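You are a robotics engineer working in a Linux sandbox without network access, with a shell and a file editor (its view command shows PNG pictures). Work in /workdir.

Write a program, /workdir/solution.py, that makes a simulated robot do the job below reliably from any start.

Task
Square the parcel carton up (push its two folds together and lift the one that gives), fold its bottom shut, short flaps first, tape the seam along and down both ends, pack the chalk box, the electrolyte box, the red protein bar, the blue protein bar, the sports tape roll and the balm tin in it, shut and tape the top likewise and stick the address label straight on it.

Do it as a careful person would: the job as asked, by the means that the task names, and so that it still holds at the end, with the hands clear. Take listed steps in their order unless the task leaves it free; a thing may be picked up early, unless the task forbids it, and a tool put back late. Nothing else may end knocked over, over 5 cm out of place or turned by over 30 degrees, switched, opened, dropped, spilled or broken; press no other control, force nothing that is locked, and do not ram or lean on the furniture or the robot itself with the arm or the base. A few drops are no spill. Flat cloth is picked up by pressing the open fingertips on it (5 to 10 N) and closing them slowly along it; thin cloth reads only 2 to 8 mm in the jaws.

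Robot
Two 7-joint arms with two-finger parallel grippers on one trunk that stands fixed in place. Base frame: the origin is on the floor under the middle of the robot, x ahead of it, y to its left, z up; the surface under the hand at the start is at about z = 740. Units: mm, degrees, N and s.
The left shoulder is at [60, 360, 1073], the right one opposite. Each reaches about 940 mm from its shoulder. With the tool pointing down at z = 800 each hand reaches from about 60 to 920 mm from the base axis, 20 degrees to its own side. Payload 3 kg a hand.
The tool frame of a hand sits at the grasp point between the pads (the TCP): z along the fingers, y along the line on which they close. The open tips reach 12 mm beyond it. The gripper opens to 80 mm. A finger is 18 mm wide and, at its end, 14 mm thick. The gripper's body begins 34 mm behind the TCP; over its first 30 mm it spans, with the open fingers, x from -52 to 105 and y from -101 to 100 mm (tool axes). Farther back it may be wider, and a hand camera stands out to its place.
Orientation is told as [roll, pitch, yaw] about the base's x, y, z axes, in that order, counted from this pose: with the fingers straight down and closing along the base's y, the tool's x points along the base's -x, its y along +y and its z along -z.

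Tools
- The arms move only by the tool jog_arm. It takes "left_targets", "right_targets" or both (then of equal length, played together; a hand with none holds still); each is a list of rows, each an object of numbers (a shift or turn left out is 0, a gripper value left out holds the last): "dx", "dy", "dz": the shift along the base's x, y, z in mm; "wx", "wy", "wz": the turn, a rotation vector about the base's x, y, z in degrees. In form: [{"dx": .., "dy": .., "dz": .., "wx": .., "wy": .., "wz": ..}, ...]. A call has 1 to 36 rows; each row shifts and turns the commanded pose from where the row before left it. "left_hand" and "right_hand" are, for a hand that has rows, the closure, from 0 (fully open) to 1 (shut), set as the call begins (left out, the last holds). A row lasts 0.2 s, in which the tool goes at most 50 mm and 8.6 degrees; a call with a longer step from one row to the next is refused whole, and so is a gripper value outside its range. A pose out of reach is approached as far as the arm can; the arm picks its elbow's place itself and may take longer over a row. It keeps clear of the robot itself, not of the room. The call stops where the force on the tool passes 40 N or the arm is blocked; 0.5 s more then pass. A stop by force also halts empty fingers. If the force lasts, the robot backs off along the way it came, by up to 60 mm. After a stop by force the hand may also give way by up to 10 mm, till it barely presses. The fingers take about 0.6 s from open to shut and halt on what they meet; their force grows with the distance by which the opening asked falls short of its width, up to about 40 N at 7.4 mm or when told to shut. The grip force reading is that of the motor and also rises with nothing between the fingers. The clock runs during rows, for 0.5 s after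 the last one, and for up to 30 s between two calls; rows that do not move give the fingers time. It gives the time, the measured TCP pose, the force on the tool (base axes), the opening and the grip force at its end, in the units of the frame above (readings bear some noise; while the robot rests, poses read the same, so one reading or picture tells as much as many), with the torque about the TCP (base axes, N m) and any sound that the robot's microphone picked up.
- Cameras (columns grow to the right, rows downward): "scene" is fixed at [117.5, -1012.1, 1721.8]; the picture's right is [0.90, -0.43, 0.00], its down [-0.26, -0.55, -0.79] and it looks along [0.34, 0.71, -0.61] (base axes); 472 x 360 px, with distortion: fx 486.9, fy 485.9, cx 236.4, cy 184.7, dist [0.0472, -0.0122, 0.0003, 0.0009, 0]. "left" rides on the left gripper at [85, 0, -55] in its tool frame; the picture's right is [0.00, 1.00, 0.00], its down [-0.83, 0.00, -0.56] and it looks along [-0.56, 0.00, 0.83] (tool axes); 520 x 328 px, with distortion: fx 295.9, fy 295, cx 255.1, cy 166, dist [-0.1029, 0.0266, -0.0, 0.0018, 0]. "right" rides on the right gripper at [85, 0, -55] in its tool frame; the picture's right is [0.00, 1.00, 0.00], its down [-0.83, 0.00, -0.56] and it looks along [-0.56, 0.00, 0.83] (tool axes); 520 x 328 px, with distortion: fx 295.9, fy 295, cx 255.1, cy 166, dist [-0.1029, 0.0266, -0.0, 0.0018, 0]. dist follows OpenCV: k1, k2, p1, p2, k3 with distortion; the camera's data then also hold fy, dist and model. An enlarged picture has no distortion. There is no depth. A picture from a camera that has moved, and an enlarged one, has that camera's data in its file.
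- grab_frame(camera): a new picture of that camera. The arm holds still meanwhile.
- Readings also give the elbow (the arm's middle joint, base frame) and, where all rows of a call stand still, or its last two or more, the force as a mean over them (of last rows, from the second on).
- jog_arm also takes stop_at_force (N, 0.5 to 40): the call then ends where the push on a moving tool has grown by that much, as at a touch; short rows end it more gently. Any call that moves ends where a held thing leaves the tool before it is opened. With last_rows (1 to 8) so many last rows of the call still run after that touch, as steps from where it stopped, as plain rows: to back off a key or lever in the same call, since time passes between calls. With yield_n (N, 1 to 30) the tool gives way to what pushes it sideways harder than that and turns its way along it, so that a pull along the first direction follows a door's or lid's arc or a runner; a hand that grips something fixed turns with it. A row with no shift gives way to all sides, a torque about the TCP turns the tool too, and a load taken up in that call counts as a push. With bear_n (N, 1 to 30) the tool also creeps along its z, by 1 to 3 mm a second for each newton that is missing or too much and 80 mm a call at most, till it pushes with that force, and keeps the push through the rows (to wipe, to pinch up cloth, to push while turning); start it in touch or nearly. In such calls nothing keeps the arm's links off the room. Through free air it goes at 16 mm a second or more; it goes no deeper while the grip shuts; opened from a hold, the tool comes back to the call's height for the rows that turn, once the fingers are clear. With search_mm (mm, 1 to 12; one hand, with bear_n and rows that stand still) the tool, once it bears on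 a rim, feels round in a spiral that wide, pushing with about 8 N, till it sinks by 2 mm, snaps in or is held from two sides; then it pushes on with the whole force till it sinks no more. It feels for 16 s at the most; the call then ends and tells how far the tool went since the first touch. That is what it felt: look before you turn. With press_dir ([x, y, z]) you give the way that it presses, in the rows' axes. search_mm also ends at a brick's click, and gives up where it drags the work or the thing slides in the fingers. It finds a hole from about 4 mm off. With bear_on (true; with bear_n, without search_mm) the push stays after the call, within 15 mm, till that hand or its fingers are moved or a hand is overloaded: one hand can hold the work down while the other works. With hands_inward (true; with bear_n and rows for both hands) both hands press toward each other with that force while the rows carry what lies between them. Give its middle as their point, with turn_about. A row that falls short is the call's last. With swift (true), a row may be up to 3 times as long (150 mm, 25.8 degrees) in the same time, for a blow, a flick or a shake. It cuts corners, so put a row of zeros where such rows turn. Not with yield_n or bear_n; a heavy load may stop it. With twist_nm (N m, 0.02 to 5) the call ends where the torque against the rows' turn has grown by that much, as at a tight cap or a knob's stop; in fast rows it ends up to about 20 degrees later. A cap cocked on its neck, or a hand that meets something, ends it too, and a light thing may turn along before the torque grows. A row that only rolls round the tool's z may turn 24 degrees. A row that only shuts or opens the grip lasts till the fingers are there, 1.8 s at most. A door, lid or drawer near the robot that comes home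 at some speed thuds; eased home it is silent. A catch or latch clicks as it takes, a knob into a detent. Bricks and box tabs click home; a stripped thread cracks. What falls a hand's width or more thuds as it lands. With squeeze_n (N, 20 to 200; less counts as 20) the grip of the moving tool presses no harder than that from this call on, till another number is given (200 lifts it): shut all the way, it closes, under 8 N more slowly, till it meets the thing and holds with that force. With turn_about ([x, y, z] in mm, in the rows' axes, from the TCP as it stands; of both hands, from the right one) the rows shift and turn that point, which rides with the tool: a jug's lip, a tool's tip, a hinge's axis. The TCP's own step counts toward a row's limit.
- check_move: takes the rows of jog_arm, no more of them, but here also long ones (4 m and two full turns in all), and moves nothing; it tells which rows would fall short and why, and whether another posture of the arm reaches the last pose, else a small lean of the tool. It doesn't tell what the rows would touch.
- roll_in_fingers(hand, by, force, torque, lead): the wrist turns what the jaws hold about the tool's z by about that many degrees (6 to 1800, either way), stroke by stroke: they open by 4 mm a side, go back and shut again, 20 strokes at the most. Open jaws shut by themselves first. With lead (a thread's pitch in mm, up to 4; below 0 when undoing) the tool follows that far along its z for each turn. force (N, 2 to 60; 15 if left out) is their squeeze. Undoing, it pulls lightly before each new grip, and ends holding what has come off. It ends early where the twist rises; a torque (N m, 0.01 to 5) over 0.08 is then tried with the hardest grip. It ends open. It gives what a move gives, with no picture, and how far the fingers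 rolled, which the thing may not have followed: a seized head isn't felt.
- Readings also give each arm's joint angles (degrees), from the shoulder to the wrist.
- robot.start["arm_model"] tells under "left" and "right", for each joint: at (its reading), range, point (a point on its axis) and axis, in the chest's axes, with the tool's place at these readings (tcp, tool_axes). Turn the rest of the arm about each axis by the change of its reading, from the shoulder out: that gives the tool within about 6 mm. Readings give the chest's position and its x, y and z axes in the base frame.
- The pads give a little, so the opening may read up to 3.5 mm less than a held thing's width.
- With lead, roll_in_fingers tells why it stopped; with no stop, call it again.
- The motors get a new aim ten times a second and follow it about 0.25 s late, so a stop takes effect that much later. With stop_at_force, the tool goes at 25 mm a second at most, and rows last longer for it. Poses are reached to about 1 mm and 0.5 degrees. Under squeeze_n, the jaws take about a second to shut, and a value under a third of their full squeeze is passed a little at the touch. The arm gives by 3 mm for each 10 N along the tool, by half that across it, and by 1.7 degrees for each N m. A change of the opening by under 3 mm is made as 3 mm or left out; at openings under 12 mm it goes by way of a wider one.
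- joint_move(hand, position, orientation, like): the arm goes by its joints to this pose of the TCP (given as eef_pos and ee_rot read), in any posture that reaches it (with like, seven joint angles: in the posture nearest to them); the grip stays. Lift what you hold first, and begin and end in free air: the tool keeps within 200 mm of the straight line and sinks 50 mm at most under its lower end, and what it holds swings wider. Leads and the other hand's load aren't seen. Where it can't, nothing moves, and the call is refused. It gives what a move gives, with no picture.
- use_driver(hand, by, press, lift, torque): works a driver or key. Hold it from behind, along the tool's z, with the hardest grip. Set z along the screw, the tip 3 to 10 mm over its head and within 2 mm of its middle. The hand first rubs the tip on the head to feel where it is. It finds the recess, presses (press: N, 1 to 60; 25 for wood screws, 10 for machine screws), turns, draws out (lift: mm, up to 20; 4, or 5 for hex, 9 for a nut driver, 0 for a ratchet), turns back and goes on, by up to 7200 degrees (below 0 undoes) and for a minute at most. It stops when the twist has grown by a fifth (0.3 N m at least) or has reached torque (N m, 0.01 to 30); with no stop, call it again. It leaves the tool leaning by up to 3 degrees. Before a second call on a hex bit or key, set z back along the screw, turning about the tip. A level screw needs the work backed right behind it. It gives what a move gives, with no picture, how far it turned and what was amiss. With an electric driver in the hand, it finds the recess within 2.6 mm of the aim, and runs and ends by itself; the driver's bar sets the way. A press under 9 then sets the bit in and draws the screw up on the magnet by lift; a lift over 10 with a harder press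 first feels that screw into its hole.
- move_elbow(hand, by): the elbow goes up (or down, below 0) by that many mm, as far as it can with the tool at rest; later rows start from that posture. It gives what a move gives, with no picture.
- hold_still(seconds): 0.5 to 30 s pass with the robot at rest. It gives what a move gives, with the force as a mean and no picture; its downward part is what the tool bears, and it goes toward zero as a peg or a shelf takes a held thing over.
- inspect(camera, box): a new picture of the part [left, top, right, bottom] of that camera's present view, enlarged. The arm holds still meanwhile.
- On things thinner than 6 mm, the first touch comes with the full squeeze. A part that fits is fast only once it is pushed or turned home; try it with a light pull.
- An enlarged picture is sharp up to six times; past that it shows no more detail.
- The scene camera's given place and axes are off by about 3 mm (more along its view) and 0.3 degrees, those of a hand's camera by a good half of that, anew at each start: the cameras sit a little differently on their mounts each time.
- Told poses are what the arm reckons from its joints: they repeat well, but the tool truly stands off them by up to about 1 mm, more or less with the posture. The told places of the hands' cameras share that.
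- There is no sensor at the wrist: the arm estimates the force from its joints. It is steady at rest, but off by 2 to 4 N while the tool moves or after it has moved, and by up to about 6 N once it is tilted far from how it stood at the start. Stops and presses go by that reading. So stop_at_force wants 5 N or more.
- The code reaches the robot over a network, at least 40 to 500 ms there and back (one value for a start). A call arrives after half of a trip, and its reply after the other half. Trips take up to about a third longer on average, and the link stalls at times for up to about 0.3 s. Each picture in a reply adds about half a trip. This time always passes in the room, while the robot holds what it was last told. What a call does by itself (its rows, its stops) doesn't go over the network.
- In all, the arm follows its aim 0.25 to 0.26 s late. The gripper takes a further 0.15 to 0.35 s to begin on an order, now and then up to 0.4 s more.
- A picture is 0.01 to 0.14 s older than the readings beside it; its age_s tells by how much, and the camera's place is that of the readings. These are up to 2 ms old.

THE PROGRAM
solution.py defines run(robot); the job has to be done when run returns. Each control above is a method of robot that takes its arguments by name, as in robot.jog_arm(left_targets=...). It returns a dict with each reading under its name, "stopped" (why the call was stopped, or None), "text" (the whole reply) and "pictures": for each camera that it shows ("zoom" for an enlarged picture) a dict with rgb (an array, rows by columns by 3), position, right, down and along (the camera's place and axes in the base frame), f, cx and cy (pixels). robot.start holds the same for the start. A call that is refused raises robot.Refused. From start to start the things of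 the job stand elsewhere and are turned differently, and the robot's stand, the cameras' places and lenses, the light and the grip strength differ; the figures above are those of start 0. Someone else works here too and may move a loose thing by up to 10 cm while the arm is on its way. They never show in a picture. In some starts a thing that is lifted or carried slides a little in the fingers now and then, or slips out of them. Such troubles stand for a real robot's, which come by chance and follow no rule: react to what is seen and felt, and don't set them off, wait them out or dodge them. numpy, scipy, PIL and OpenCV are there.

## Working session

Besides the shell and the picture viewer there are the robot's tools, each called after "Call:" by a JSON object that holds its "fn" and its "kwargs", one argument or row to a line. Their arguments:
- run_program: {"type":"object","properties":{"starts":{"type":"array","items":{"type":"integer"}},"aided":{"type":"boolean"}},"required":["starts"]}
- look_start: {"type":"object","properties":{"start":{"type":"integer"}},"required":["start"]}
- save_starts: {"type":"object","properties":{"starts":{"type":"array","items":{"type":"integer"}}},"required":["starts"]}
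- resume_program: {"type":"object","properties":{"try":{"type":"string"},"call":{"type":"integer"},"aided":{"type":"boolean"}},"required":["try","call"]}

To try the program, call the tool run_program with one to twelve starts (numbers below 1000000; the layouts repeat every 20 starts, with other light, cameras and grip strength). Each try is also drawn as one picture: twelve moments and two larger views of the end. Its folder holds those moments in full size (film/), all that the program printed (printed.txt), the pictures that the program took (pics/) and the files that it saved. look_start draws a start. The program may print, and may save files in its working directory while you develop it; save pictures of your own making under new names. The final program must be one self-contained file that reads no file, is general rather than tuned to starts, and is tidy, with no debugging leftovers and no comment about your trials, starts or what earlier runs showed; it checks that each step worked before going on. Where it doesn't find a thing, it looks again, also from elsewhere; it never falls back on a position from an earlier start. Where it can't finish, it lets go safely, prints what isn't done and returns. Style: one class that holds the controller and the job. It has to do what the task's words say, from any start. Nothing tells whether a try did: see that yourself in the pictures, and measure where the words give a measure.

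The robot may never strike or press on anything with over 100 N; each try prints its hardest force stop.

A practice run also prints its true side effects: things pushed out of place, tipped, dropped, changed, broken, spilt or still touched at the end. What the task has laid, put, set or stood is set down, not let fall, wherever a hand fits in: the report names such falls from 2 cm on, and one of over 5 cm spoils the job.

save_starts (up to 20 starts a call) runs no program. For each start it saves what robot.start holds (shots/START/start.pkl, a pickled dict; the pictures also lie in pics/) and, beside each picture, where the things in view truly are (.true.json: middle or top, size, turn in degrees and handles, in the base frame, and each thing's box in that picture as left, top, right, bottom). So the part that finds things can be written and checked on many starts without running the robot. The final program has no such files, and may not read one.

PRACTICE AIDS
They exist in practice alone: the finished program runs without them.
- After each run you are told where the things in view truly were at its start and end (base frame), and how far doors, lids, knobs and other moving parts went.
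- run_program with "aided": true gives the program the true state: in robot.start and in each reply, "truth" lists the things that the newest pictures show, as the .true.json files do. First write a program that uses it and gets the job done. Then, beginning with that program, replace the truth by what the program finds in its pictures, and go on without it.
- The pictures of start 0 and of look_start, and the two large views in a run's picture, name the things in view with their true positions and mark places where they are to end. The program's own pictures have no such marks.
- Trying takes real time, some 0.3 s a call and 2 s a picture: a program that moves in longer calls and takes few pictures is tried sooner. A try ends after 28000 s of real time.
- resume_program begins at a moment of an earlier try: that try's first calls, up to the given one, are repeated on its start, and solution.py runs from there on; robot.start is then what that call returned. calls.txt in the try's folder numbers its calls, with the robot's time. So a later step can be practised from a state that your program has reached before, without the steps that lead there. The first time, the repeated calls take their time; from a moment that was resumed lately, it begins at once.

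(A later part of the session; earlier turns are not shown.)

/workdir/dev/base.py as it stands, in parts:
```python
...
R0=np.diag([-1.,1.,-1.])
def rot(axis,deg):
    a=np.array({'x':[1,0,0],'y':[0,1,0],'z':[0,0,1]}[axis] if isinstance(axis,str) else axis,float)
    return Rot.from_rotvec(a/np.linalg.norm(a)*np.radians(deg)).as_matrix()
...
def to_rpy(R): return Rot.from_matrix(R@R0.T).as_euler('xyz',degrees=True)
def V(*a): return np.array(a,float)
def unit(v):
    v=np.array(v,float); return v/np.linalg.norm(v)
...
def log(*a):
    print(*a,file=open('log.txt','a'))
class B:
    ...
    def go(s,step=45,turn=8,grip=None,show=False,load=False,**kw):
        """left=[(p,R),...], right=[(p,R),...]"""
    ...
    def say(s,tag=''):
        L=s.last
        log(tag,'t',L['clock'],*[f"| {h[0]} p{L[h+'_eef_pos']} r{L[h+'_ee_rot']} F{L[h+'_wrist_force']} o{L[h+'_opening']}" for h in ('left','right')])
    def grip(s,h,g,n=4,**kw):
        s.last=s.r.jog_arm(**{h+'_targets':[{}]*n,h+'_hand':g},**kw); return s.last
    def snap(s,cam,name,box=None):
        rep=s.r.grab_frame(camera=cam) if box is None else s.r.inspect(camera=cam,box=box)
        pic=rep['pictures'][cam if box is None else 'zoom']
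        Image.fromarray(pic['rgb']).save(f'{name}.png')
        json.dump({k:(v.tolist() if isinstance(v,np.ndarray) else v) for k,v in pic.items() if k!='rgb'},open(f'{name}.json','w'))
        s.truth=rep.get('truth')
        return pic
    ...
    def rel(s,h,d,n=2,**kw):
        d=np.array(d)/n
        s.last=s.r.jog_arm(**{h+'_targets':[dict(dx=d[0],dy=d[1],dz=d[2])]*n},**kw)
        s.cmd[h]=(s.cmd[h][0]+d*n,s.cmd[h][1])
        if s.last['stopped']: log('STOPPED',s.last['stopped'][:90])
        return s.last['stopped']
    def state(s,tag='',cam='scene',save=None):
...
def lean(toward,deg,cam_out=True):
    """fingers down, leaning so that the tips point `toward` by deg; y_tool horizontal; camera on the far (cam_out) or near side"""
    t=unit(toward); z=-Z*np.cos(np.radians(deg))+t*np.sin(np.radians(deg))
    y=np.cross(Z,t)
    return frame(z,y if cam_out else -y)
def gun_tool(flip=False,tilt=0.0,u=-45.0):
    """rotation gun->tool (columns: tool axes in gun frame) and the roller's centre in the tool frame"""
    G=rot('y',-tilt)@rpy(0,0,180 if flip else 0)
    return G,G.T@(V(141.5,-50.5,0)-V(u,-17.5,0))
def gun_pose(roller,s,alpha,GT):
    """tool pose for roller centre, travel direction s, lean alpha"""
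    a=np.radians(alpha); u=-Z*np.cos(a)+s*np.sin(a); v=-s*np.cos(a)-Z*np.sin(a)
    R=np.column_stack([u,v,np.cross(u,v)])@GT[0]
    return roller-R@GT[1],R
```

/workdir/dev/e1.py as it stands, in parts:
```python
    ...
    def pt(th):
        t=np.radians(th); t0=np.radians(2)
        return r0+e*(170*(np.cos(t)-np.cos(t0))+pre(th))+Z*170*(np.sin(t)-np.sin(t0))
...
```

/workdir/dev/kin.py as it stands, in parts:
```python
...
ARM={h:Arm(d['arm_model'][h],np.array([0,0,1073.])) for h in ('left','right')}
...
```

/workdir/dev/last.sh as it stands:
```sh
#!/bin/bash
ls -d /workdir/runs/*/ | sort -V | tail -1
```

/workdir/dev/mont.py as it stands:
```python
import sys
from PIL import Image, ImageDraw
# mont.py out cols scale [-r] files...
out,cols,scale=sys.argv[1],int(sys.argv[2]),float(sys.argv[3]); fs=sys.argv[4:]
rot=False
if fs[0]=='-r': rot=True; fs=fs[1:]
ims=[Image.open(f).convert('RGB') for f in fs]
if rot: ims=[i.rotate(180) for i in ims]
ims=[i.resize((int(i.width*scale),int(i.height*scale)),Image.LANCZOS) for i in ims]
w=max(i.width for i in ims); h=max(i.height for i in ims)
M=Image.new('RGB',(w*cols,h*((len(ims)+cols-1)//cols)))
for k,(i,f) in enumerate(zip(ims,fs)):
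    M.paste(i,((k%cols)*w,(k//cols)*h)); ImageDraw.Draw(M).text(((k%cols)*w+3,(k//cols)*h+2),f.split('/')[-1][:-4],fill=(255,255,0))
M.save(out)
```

```bash
cd /workdir && cat >> dev/kin.py <<'EOF'
def bexp(a,t):
    K=np.array([[0,-a[2],a[1]],[a[2],0,-a[0]],[-a[1],a[0],0]])
    return np.eye(3)+np.sin(t)[:,None,None]*K+(1-np.cos(t))[:,None,None]*(K@K)
def bfk(s,q):
    n=len(q); R=np.tile(np.eye(3),(n,1,1)); t=np.zeros((n,3)); P=[];A=[]
    for i in range(7):
        P.append(R@s.pt[i]+t); A.append(R@s.ax[i])
        E=bexp(s.ax[i],q[:,i]-s.at[i]); t=t+np.einsum('nij,nj->ni',R,s.pt[i]-E@s.pt[i]); R=R@E
    return R@s.tcp+t,R@s.R,np.stack(P,1),np.stack(A,1)
def bik(s,p,R,q,it=12,null=0.2):
    mid=(s.lo+s.hi)/2; half=(s.hi-s.lo)/2
    for k in range(it+1):
        x,Q,P,A=bfk(s,q)
        e=np.hstack([(p-x)/300,Rot.from_matrix(R@Q.transpose(0,2,1)).as_rotvec()])
        if k==it: break
        J=np.concatenate([np.cross(A,x[:,None]-P)/300,A],2).transpose(0,2,1)
        Ji=J.transpose(0,2,1)@np.linalg.inv(J@J.transpose(0,2,1)+1e-3*np.eye(6))
        dq=(Ji@e[...,None])[...,0]
        if k<it-3:
            g=np.exp(-(q-s.lo)/0.3)-np.exp(-(s.hi-q)/0.3)
            dq+=null*((np.eye(7)-Ji@J)@g[...,None])[...,0]
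        dq*=np.minimum(1,0.4/np.maximum(1e-9,abs(dq).max(1)))[:,None]
        q=np.clip(q+dq,s.lo,s.hi)
    return q,np.linalg.norm(e[:,:3],axis=1)*300+np.degrees(np.linalg.norm(e[:,3:],axis=1)),P
def best(h,path,n=60,seed=0,upright=True):
    """best smallest joint margin (deg) along the path over postures"""
    s=ARM[h]; q=np.random.default_rng(seed).uniform(s.lo*0.7,s.hi*0.7,(n,7))
    q[:,0]*=0.5; q[:,2]*=0.5
    q,e,P=bik(s,*path[0],q,it=40); p,R=path[0]
    m=np.full(n,99.); qs=[]
    for p1,R1 in path:
        rv=Rot.from_matrix(R1@R.T).as_rotvec(); k=int(max(1,np.linalg.norm(p1-p)/70,np.linalg.norm(rv)/0.3))
        for i in range(1,k+1):
            q,e,P=bik(s,p+(p1-p)*i/k,Rot.from_rotvec(rv*i/k).as_matrix()@R,q,it=7)
            mm=np.degrees(np.minimum(q-s.lo,s.hi-q)).min(1)-np.maximum(0,e-1)
            mm=np.where(P[:,3,2]<(1100 if upright else 900),mm-50,mm)
            m=np.minimum(m,mm)
        qs.append(q); p,R=p1,R1
    i=m.argmax(); return m[i],np.degrees([q[i] for q in qs]).round().astype(int)
EOF
cat > /tmp/t.py <<'EOF'
import sys; sys.path.insert(0,'/workdir/dev')
from base import *; from kin import *
for flip in (False,True):
  for tilt in (0,30,50):
    GT=gun_tool(flip,tilt)
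    for sdeg in (90,120,150,180,270):
        s=V(np.cos(np.radians(sdeg)),np.sin(np.radians(sdeg)),0); res=[]
        for c in (V(400,-20,0),V(500,-50,0),V(620,-20,0)):
          for top in (845,930):
            path=[gun_pose(c-s*135+Z*(top-55),s,35,GT),gun_pose(c-s*120+Z*(top+12),s,10,GT),gun_pose(c+s*120+Z*(top+12),s,-20,GT),gun_pose(c+s*135+Z*(top-55),s,-60,GT),gun_pose(c+s*135+Z*(top-55),s,-10,GT)]
            m,q=best('right',path)
            res.append('%4.0f'%m)
            if c[0]==500 and top==845: q0=q
        print(int(flip),tilt,sdeg,*res,q0[0],q0[3])
EOF
time python3 /tmp/t.py
```

```text
0 0 90  -82 -124    9   -9    9    0 [ 106   49  -72  165 -149   64   75] [111  68 -59  96 -67  40 -97]
0 0 120  -94  -50  -83  -70  -84  -98 [  87   85  -70  144 -164   88  109] [ 144   93  -81  118 -115    8  -29]
0 0 150  -77  -56  -27  -72    4  -17 [ 125  -75 -108  109   73   23   59] [ 163  -48 -113  159  164   79 -102]
0 0 180  -51 -113    3  -43  -84  -79 [ 153  -77 -120   77   42   53   93] [ 115  -60 -106  171  105   35  -82]
0 0 270  -83  -26 -147 -111 -255 -253 [ 24  94  67  24   5 129 108] [-41  82  66  75 -17 144  -7]
0 30 90  -24   -9  -38   14 -190  -30 [  77  -42  -91  158 -164   31   -4] [  76   55  -12   74  -67   80 -117]
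0 30 120  -31   21   22   28   10    7 [ -72   70   63  120 -122  -11 -107] [  29   43   52  119 -116   94 -104]
0 30 150  -34   17  -47   10  -64  -49 [-28  42  37 102  62  47  93] [-11 -93 112 135 161   3  64]
0 30 180  -41  -23 -104  -82  -97  -89 [ 25  67 -33  53  92  98 100] [ 67 -18  -6 174 164  60 -66]
0 30 270  -49  -49 -151 -145 -200 -191 [-136  -86   84    6  149  147   93] [-137  -72  111   89   49  144  -85]
0 50 90    3    2  -23   20  -95 -160 [  81  -56 -104  148 -138    7  -71] [  78   72  -23   42  -39   96 -133]
0 50 120   20   22   29   32   24   29 [ 101  -70 -106  132  -46   20 -180] [  98   36  -24  107  -62   65 -115]
0 50 150   12   16    2    9  -56  -35 [ -3  39   8  91  53  64 106] [-36 -57 130 128 116 -31  87]
0 50 180    5    0  -20  -23 -146 -151 [  6  68  16  40  32  92 113] [ 14 -77 112 166 164  17  34]
0 50 270  -36  -43  -75  -69 -166 -171 [ 43  66  13  38   3 124  69] [ -9  30  -3 110  33 102 -49]
1 0 90  -97 -134  -68  -75  -78  -85 [  43    5  -32  168 -164   82 -144] [  83   47  -20   96  -99   66 -209]
1 0 120  -82  -54  -80  -70  -82  -83 [  89   89  -70  144 -163   87  -67] [ 145   99  -83  115 -119    2 -199]
1 0 150  -91  -56  -80  -56  -56  -46 [  71   99  -78  116 -164  107  -61] [ 164   74  -68  153 -146   51 -182]
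1 0 180 -110 -146  -39  -79  -84  -71 [-26  74  57  77  46  54 -89] [ -48   18   73  174  115   75 -209]
1 0 270  -91  -73 -145 -111 -250 -241 [ 24  95  71  25   2 128 -71] [ -42   86   70   75  -19  145 -183]
1 30 90  -92  -60  -48  -37 -156  -36 [-113   93   69  158 -162   33   98] [  38   67   50   74 -114  109   63]
1 30 120  -34   11    8   12    6    1 [ -73   71   62  123 -111  -10   60] [  26   46   56  119 -119   97   75]
1 30 150  -33   17  -46   10  -54    0 [-29  43  39 102  61  46 -87] [ -10  -94  112  136  160    3 -114]
1 30 180  -47  -26  -97  -84 -125  -70 [ 22  66 -26  53  86  96 -80] [  30  -25   44  174  164   55 -209]
1 30 270  -50  -49 -128 -122 -200 -222 [-125  -92   55   21  164  152  -98] [-164  -40  164   97   26  119 -209]
1 50 90  -25    1  -27   18  -95 -240 [  75  -71 -104  153 -125   18   85] [ 85  76 -42  44 -21  92  42]
1 50 120   19   21   29   32   37   48 [ 101  -70 -106  132  -46   20    0] [ 96  36 -22 107 -63  66  65]
1 50 150   13   16   14   20  -27   21 [ 136  -62 -116   95   -2   49  -45] [-13 -71 103 153  -7   1  31]
1 50 180    5    0  -18    4 -117 -111 [  7  71  14  35  33  94 -66] [  14  -78  113  166  164   17 -143]
1 50 270  -38  -39  -75  -84 -172 -189 [  43   66   13   39    3  123 -111] [ -29   31   20  111   26   97 -209]
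real	0m10.428s
user	0m10.529s
sys	0m0.049s
```

```bash
cd /workdir && cat > /tmp/t.py <<'EOF'
import sys; sys.path.insert(0,'/workdir/dev')
from base import *; from kin import *
for flip,tilt in ((True,0),(True,22),(False,20)):
    GT=gun_tool(flip,tilt)
    for sdeg in (75,90,105,120,135):
        s=V(np.cos(np.radians(sdeg)),np.sin(np.radians(sdeg)),0); txt=''
        for cx in (450,520,590,660):
          txt+=' |'
          for cy in (-120,-50,20,90):
            c=V(cx,cy,0); ms=[]
            for top in (845,930):
                path=[gun_pose(c-s*135+Z*(top-55),s,20,GT),gun_pose(c-s*120+Z*(top+12),s,10,GT),gun_pose(c+s*120+Z*(top+12),s,-20,GT),gun_pose(c+s*135+Z*(top-55),s,-52,GT),gun_pose(c+s*135+Z*(top-55),s,-20,GT)]
                m,q=best('right',path,n=80); ms.append(m)
            txt+='%4.0f'%max(-9,min(ms))
        print(int(flip),tilt,'%3d'%sdeg,txt,flush=True)
EOF
time python3 /tmp/t.py
```

```text
1 0  75  |  -9  -9  -9  -9 |  -9  -9  -9  -9 |  -9  -9  -9  -9 |  -9  -9  -9  -9
1 0  90  |  -9  -9  -9  -9 |  -9  -9  -9  -9 |  -9  -9  -9  -9 |  -9  -9  -9  -9
1 0 105  |  -9  -9  -9  -9 |  -9  -9  -9  -9 |  -9  -9  -9  -9 |  -9  -9  -9  -9
1 0 120  |  -9  -9  -9  -9 |  -9  -9  -9  -9 |  -9  -9  -9  -9 |  -9  -9  -9  -9
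1 0 135  |  -9  -9  -9  -9 |  -9  -9  -9  -9 |  -9  -9  -9  -9 |  -9  -9  -9  -9
1 22  75  |  -9  -9  -9  -9 |  -9  -9  -9  -9 |  -9  -9  -9  -9 |  -9  -9  -9  -9
1 22  90  |  -9  -9  -9  -9 |  -9  -9  -9  -9 |  -9  -9  -9  -9 |  -9   0  -9  -9
1 22 105  |  -9  -9  -9  -9 |  -9  -9  -9  -9 |  -9  -9  -9  -9 |  -9  -9  -9  -9
1 22 120  |   6   0  -9  -9 |  -9   5  -9  -9 |  17  -9  -9  -9 |   9  -9  -9  -9
1 22 135  |   8  14  -9  -9 |   6  12  17  -9 |  -8   4   6  18 |  -9  -9  -9  -9
0 20  75  |  -9  -9  -9  -9 |   4   8   1  -9 |   3  -9  -9  -9 |   4  -9  -9  -9
0 20  90  |  -9  -9   8  -9 |  -9  -9   5  -9 |  -9  -9   2  -9 |  -7  -9  -9  -9
0 20 105  |  -9  -9  -9  -8 |  -9  -9  -9  -9 |  -9  -7  -5  -5 |   0  -9   0  -9
0 20 120  |  -9   1  -9  -9 |  -9  -9  -9  -1 |  10   8   2   3 |  12  14   9   7
0 20 135  |   7  -9  -9  -9 |   4  11  12  -9 |  -2   4  11  15 |  -9  -9  -9  -9
real	0m27.496s
user	0m27.622s
sys	0m0.040s
```

```bash
cd /workdir && cat > /tmp/t.py <<'EOF'
import sys; sys.path.insert(0,'/workdir/dev')
from base import *; from kin import *
from multiprocessing import Pool
def job(a):
    flip,tilt,sdeg=a
    GT=gun_tool(flip,tilt)
    s=V(np.cos(np.radians(sdeg)),np.sin(np.radians(sdeg)),0); txt=''
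    for cx in (430,500,570,640):
      txt+=' |'
      for cy in (-100,-30,40,110):
        c=V(cx,cy,0); ms=[]
        for top in (845,930):
            path=[gun_pose(c-s*135+Z*(top-55),s,0,GT),gun_pose(c-s*120+Z*(top+12),s,-5,GT),gun_pose(c+s*120+Z*(top+12),s,-35,GT),gun_pose(c+s*135+Z*(top-55),s,-48,GT),gun_pose(c+s*135+Z*(top-55),s,-20,GT)]
            m,q=best('right',path,n=100,upright=False); ms.append(m)
        txt+='%4.0f'%max(-9,min(ms))
        if cx==570 and cy==-30: q0=q
    return f'{int(flip)} {tilt:2d} {sdeg:3d}{txt} {q0[0]} {q0[3]}'
with Pool(2) as P:
    for r in P.imap(job,[(f,t,s) for f,t in ((True,0),(False,0),(True,22),(False,20)) for s in (90,110,130,150,170,190)]): print(r,flush=True)
EOF
time OMP_NUM_THREADS=1 python3 /tmp/t.py
```

```text
1  0  90 |  -9  -9  -0   0 |  -9  -9  -9  -3 |  -9  -9  -9  -4 |  -9  -9  -9  -9 [ -78   57   96  156 -164   76  118] [  19   52   54   97 -138   90   74]
1  0 110 |  -9  -9  -9  -9 |  -9  -9  -9  -9 |  -9  -9  -9  -9 |  -9  -9  -9  -9 [ -60   -5   76  142  164   51 -172] [-58 -98  98  94 140 -10 -89]
1  0 130 |  -9  -9  -9  -9 |  -9  -9  -9  -9 |  -9  -9  -9  -9 |  -9  -9  -9  -9 [ -64   99   90  116 -164   13   64] [ -17   40   78  138 -164   69   87]
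1  0 150 |  -9  -9  -9  -9 |  -9  -9  -9  -9 |  -9  -9  -9  -9 |  -8  -9  -9  -9 [   9   20    1  115  121   62 -143] [  16   -6   41  152  164   57 -209]
1  0 170 |  -9  -9  -9  -9 |  -9   1  -3  -9 |   1   4   6  -0 |   1   9   8   6 [  -4   33   18   98   97   68 -132] [   4  -19   40  166  141   74 -201]
1  0 190 |  -9  -9  -9   4 |  -9  -9   0  -4 |   8  10   5   9 |  15  13   2  -9 [   0   47   20   76   80   80 -121] [ -11  -14   27  164   98   93 -199]
0  0  90 |  -5   6  14  23 |   6  17  24  27 |   2  15  27  21 |  -0  11  22  -9 [ -42  -21   67  149 -149   47   -1] [-78 -55 121  93 -78  38 -91]
0  0 110 |  -9  -9   1  12 |  -9  -9  -9   5 |  -9  -9  -9  -1 |  -9  -9  -9  -9 [-55  -4  71 142 164  51   7] [-59 -98  97  93 145 -10  86]
0  0 130 |  -9  -9  -9  -9 |  -9  -9  -9  -9 |  -9  -9  -9  -9 |  -9  -9  -9  -9 [ 116  -99  -90  116 -164   13 -115] [ 163  -40 -102  138 -164   69  -93]
0  0 150 |  -9  -9  -9  -9 |  -9  -9  -9  -9 |  -3  -9  -9  -9 |   8   0  -9  -9 [-53  70  88 111  85  10  23] [-66   8 121 152 164  58 -52]
0  0 170 |  -9  -9  -9  -9 |  -9   4  10   3 |   7  13  21  14 |  19  22  31  25 [-39  57  69  99  63  39  53] [-73  33 111 161 133  47 -49]
0  0 190 |  -9  -9   2  11 |  -9  -9   8  18 |   8  10  16  25 |  20  22   7  -9 [ 37  51 -38  77 115 103  62] [ 65 -19 -49 164  90  74 -20]
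1 22  90 |  -9  -9   4  12 |  -9  -9  -3  -6 |  -9  -9   6  -9 |   9   1  -9  -9 [-68 -39  87 157  -1 -33  43] [-73 -75 104  86  -9  41  42]
1 22 110 |   1   3   7   9 |   4   4   6  -9 |   7   6   7  10 |  10   8   9  11 [ -76   66   93  136 -144   37   86] [  14   41   61  110 -120   83   73]
1 22 130 |   9  10   6   6 |  14  14  10   8 |  10  14  15  13 |   7  12  17  20 [ -63   67   82  117 -130   11   61] [  -8   29   76  132 -130   67   80]
1 22 150 |   0   6  11  14 |  -5   2   6  10 |  -9  -5   3   7 |  -9  -9  -9  -9 [ 148  -52 -127   83 -136  -30   80] [ 139  -39  -81  150 -152   55   77]
1 22 170 |  -9  -9  -9  -9 |  -9  -9  -9  -9 |   1  -7  -9  -9 |   9   5  -1  -9 [ -11   30   31   97   70   49 -114] [  -2  -41   63  164  158   47 -181]
1 22 190 |  -9  -9  -9  -3 |  -9  -9   2   9 |  -9   3  10   9 |  10  11   8  -9 [  43   49  -45   75   99   94 -114] [  78  -43  -46  169  106   28 -203]
0 20  90 |   3   9  16  21 |  10  19  26  -9 |   8  18  29  -9 |   8  16  -9  -9 [  69  -18  -50  146 -136   36  -45] [  77   43  -23   82  -73   62 -110]
0 20 110 |  -3  -2   7  16 |   2  -1   4  11 |   2   0   4   9 |   5   2   3   9 [ -76   63   93  136 -148   36  -89] [  15   38   58  111 -121   81 -105]
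0 20 130 |   8   6   2   0 |  10  10   5   3 |   8  11  10   7 |   4  10  13  14 [ -63   68   83  116 -137   10 -113] [  -6   26   74  132 -132   64  -97]
0 20 150 |  -6   3   9  10 |  -9  -5   2   7 |  -9  -9  -1   3 |  -9  -9  -9   0 [ 125  -82  -97  113  -71   11 -195] [ 140  -45  -83  151 -156   57 -107]
0 20 170 |  -9  -9  -9  -9 |  -9  -9  -9  -9 |   4   2  -9  -9 |  14  12   4  -6 [-8 30 27 97 74 51 63] [  2 -36  57 164 158  48  -8]
0 20 190 |  -9  -9  -7   4 |  -9  -9   7  15 |  -9   6  15  23 |  11  15  13  -9 [-18  52  52  78  37  59  77] [-93  50 124 168 103  22 -26]
real	0m24.992s
user	0m46.480s
sys	0m0.081s
```

```bash
cd /workdir
cat > dev/e1.py <<'EOF'
def run(robot):
    b=B(robot)
    g=V(545,-326,769); G=rot('z',-4); GT=gun_tool()
    p=g+G@V(-45,-17.5,0); R=G@GT[0]
    c=V(531,112,740); e=V(np.cos(np.radians(-79)),np.sin(np.radians(-79)),0)
    RL=lean(V(0,-1,0),32)
    b.go(right=(p+Z*100,R),left=(V(550,200,850),RL),grip={'right':0.35,'left':0.3})
    b.go(right=(p,R),left=(V(550,200,775),RL),step=20)
    b.go(left=(V(550,200,755),RL),step=1,stop_at_force=6); b.rel('left',-Z*2)
    b.last=robot.hold_still(seconds=1); b.say('before')
    b.grip('right',1.0,n=6); b.say('gripped'); log(b.last['right_grasp_force'])
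    b.snap('right','g0')
    b.go(right=(p+Z*120,R),step=15)
    b.last=robot.hold_still(seconds=1); b.say('lifted'); log(b.last['right_ft_torque'])
    b.snap('right','g1'); T=b.state(None,cam='right'); log(T.get('red tape gun'))
    s=V(0,1,0)
    p1,R1=gun_pose(V(550,-60,850),s,-10,GT)
    n=unit([1,0,-1])
    b.go(right=[(V(500,-300,1050),R0),(V(540,-250,1070),rot(n,-60)@R0),(V(560,-150,1070),rot(n,-120)@R0),(p1,R1)],show=True)
    log(b.last['right_joint angles'],p1,to_rpy(R1))
    b.snap('right','g2'); T=b.state(None,save='s0'); log(T.get('red tape gun'))
    b.snap('left','l0'); log([t for t in b.truth if 'tape' in t['name'] and 'sports' not in t['name']])
    b.go(right=gun_pose(V(550,-60,778),s,-10,GT),step=15)
    b.last=robot.hold_still(seconds=1); b.say('above')
    b.go(right=gun_pose(V(550,-60,750),s,-10,GT),step=1,stop_at_force=6,show=True)
    b.rel('right',-Z*2.5); b.say('pressed')
    b.snap('left','l1')
    for k in range(5):
        b.rel('right',s*25,n=5); b.say(f'drag{k}'); log(b.last['right_ft_torque'],b.last['text'].split('\n')[-1][:80] if 'sound' in b.last['text'] else '')
    b.snap('left','l2'); b.state('dragged',save='s1')
    log(b.last['text'])
    b.rel('right',Z*30,n=6); b.say('up')
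    b.snap('left','l3'); b.state('dragged',save='s2'); b.snap('scene','s2z',[170,130,370,290])
    log([t for t in b.truth if 'tape' in t['name'] and 'sports' not in t['name']])
EOF
cat dev/base.py dev/e1.py > solution.py
```

```text
(no output)
```

Call:
{"fn": "run_program", "kwargs": {
  "starts": [19],
  "aided": true
}}

```text
start 19: the program ran to its end; ended at 49 s after 31 calls; force stops 0; side effects: starter left top is still touched; picture: runs/011_start19/film.png
truly, at the start (base frame, mm): parcel carton middle [531.0, 112.0, 742.0], turned -79.0 degrees; chalk box middle [749.0, 205.0, 757.0], turned -147.0 degrees; parcel carton inside top [488.0, 103.0, 828.0], turned -79.0 degrees; electrolyte box middle [423.0, 409.0, 753.0], turned 93.0 degrees; red protein bar middle [402.0, 268.0, 749.0], turned -124.0 degrees; blue protein bar middle [639.0, 383.0, 749.0], turned -178.0 degrees; sports tape roll middle [336.0, 393.0, 752.0], turned -133.0 degrees; balm tin middle [533.0, 442.0, 751.0], turned 87.0 degrees; address label middle [655.0, -490.0, 815.0], turned -85.0 degrees; parcel carton back wall middle [565.0, -55.0, 752.0], turned to 178.0 degrees (shut 90.0, open 0.0); parcel carton back top flap middle [657.0, -36.0, 752.0], turned to 0.0 degrees (shut 90.0, open 0.0); parcel carton right wall middle [572.0, -89.0, 745.0], turned to 2.0 degrees (shut 90.0, open 0.0); parcel carton right top flap middle [660.0, -71.0, 745.0], turned to -0.0 degrees (shut 90.0, open 0.0); parcel carton back bottom flap middle [473.0, -73.0, 752.0], turned to 0.0 degrees (shut 90.0, open 0.0); parcel carton right bottom flap middle [483.0, -107.0, 745.0], turned to -0.0 degrees (shut 90.0, open 0.0); leaflet middle [839.0, -98.0, 873.0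], turned -92.0 degrees
truly, at the end (base frame, mm): parcel carton middle [533.0, 112.0, 742.0], turned -79.0 degrees; chalk box middle [749.0, 205.0, 757.0], turned -147.0 degrees; parcel carton inside top [489.0, 104.0, 828.0], turned -79.0 degrees; red protein bar middle [402.0, 268.0, 749.0], turned -124.0 degrees; sports tape roll middle [336.0, 393.0, 752.0], turned -133.0 degrees; address label middle [655.0, -490.0, 815.0], turned -85.0 degrees; parcel carton left wall middle [527.0, 147.0, 749.0], turned to 2.0 degrees (shut 90.0, open 0.0); parcel carton left top flap middle [615.0, 163.0, 748.0], turned to 0.3 degrees (shut 90.0, open 0.0); parcel carton front top flap middle [625.0, 130.0, 742.0], turned to 0.0 degrees (shut 90.0, open 0.0); parcel carton left bottom flap middle [438.0, 130.0, 749.0], turned to 0.0 degrees (shut 90.0, open 0.0); parcel carton front bottom flap middle [441.0, 95.0, 742.0], turned to -0.0 degrees (shut 90.0, open 0.0); parcel carton back wall middle [564.0, -55.0, 752.0], turned to 178.0 degrees (shut 90.0, open 0.0); parcel carton back top flap middle [657.0, -37.0, 752.0], turned to 0.0 degrees (shut 90.0, open 0.0); parcel carton back bottom flap middle [472.0, -72.0, 752.0], turned to 0.0 degrees (shut 90.0, open 0.0); parcel carton right wall middle [571.0, -89.0, 745.0], turned to 2.0 degrees (shut 90.0, open 0.0); parcel carton right top flap middle [659.0, -73.0, 745.0], turned to -0.0 degrees (shut 90.0, open 0.0)
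truly, parts that move: parcel carton back wall turns from 90 (shut) to 0 (open) degrees: 178 at the start, 178 to 178 on the way, 178 at the end; parcel carton back top flap turns from 90 (shut) to 0 (open) degrees: 0 at the start, 0 to 0 on the way, 0 at the end; parcel carton right wall turns from 90 (shut) to 0 (open) degrees: 2 at the start, 2 to 2 on the way, 2 at the end; parcel carton right top flap turns from 90 (shut) to 0 (open) degrees: -0 at the start, -0 to -0 on the way, -0 at the end; parcel carton back bottom flap turns from 90 (shut) to 0 (open) degrees: 0 at the start, 0 to 0 on the way, 0 at the end; parcel carton right bottom flap turns from 90 (shut) to 0 (open) degrees: -0 at the start, -0 to -0 on the way, -0 at the end; parcel carton left wall turns from 90 (shut) to 0 (open) degrees: 2 at the start, 2 to 2 on the way, 2 at the end; parcel carton left top flap turns from 90 (shut) to 0 (open) degrees: 0 at the start, 0 to 0.3 on the way, 0.3 at the end
```

```bash
cd /workdir; cd $(dev/last.sh); pwd; cut -c1-250 log.txt | grep -v "^left_\|^chest"; python3 ../../dev/mont.py /tmp/a.png 3 1.1 g0.png g1.png g2.png s0.png l1.png l2.png s1.png l3.png s2z.png
```

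```text
/workdir/runs/011_start19
STOPPED stopped in row 15 (left hand): the force on the tool changed by as much as was asked; the 
before t 11.3 | l p[550.0, 200.7, 763.8] r[0.3, -32.0, -90.0] F[0.9, 0.0, 4.3] o55.9 | r p[499.2, -340.8, 768.6] r[-0.1, 0.1, -3.9] F[-0.8, 1.5, -3.0] o52.1
gripped t 13.6 | l p[550.0, 200.6, 763.8] r[0.3, -32.0, -90.0] F[1.0, -0.1, 4.2] o55.9 | r p[499.0, -340.8, 768.6] r[0.0, 0.3, -4.0] F[-0.9, 0.1, -0.2] o22.0
43.4
STOPPED stopped in row 6 (right hand): the held thing left the tool; the commanded pose is now the
lifted t 17.7 | l p[549.9, 200.6, 764.0] r[0.3, -32.1, -90.0] F[0.6, -1.6, 0.5] o55.9 | r p[499.3, -340.5, 841.0] r[-0.1, 0.1, -3.9] F[0.1, 1.4, -0.6] o0.0
[-0.34, 0.17, -0.06]
{'name': 'red tape gun', 'centre': [535.0, -337.0, 769.0], 'size': [307.0, 125.0, 58.0], 'yaw': -3.0, 'tilt': 0, 'foot_top_z': [740.0, 798.0], 'handles': [[441.0, -350.0, 769.0]]}
 t 25.0 | l p[549.9, 200.6, 764.0] r[0.3, -32.1, -90.0] F[0.5, -1.6, 0.6] o55.9 | r p[549.6, -60.3, 1039.0] r[90.7, 79.9, -89.5] F[0.5, 2.2, -0.6] o0.0
[24.0, 2.8, 18.9, 142.3, -131.5, 65.9, -36.2] [ 550.          -60.11327071 1039.3970358 ] [ 90.  80. -90.]
None
[]
above t 29.3 | l p[549.9, 200.6, 764.0] r[0.3, -32.1, -90.0] F[0.9, -1.7, 0.2] o55.9 | r p[550.3, -60.1, 968.0] r[90.1, 80.1, -89.8] F[-0.6, 2.6, 0.1] o0.0
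 t 35.8 | l p[549.9, 200.6, 764.0] r[0.3, -32.1, -90.0] F[0.8, -1.6, 0.2] o55.9 | r p[550.7, -59.7, 939.3] r[90.2, 80.1, -89.7] F[0.7, -0.4, -0.3] o0.0
pressed t 36.8 | l p[549.9, 200.6, 764.0] r[0.3, -32.1, -90.0] F[0.8, -1.6, 0.3] o55.9 | r p[550.8, -59.7, 936.8] r[90.1, 80.1, -89.7] F[0.5, 0.0, 1.1] o0.0
drag0 t 38.8 | l p[549.9, 200.6, 764.0] r[0.3, -32.1, -90.0] F[0.7, -1.8, 0.3] o55.9 | r p[550.0, -34.7, 936.2] r[89.9, 80.1, -89.9] F[-1.2, 2.3, -1.8] o0.0
[0.11, -0.34, -0.38] 
drag1 t 40.5 | l p[549.9, 200.6, 764.0] r[0.3, -32.1, -90.0] F[0.9, -1.8, 0.2] o55.9 | r p[550.6, -10.4, 936.7] r[90.0, 80.0, -89.9] F[0.7, 1.6, -1.0] o0.0
[0.01, -0.1, -0.23] 
drag2 t 42.2 | l p[549.9, 200.6, 764.0] r[0.3, -32.1, -90.0] F[0.9, -1.6, 0.3] o55.9 | r p[550.1, 15.1, 936.4] r[90.1, 80.0, -89.8] F[-0.7, 1.9, -1.6] o0.0
[0.13, -0.19, -0.24] 
drag3 t 43.8 | l p[549.9, 200.6, 764.0] r[0.3, -32.1, -90.0] F[1.0, -1.8, -0.2] o55.9 | r p[550.4, 40.2, 936.5] r[90.0, 80.0, -89.9] F[0.2, 2.3, 0.0] o0.0
[0.03, -0.16, -0.34] 
drag4 t 45.5 | l p[549.9, 200.6, 764.0] r[0.3, -32.1, -90.0] F[0.9, -1.6, 0.2] o55.9 | r p[549.8, 64.8, 936.5] r[90.0, 80.0, -89.9] F[-1.3, 2.0, -1.4] o0.0
[0.06, -0.21, -0.19] 
dragged c [533.0, 112.0, 742.0] -79.0 0 kw=178.0 ltf=0.3 lw=2.0 rw=2.0 FL [1, -2, 0] FR [-1, 2, -1]
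clock: 45.5
right_eef_pos: [549.8, 64.8, 936.5]
right_ee_rot: [90.0, 80.0, -89.9]
right_wrist_force: [-1.3, 2.0, -1.4]
right_ft_torque: [0.06, -0.21, -0.19]
right_opening: 0.0
right_grasp_force: 33.0
right_joint angles: [32.8, 30.0, 22.0, 123.7, -128.4, 80.8, -38.6]
right_elbow: [231.9, -212.0, 1308.0]
right joints allow a turn about the tool's z of: [180.0, -170.0]
up t 48.0 | l p[549.9, 200.7, 764.0] r[0.3, -32.1, -90.0] F[0.9, -1.4, 0.0] o55.9 | r p[550.3, 64.5, 966.4] r[89.8, 80.1, -90.0] F[1.9, 1.6, -1.1] o0.0
dragged c [533.0, 112.0, 742.0] -79.0 0 kw=178.0 ltf=0.3 lw=2.0 rw=2.0 FL [1, -1, 0] FR [2, 2, -1]
[]
```

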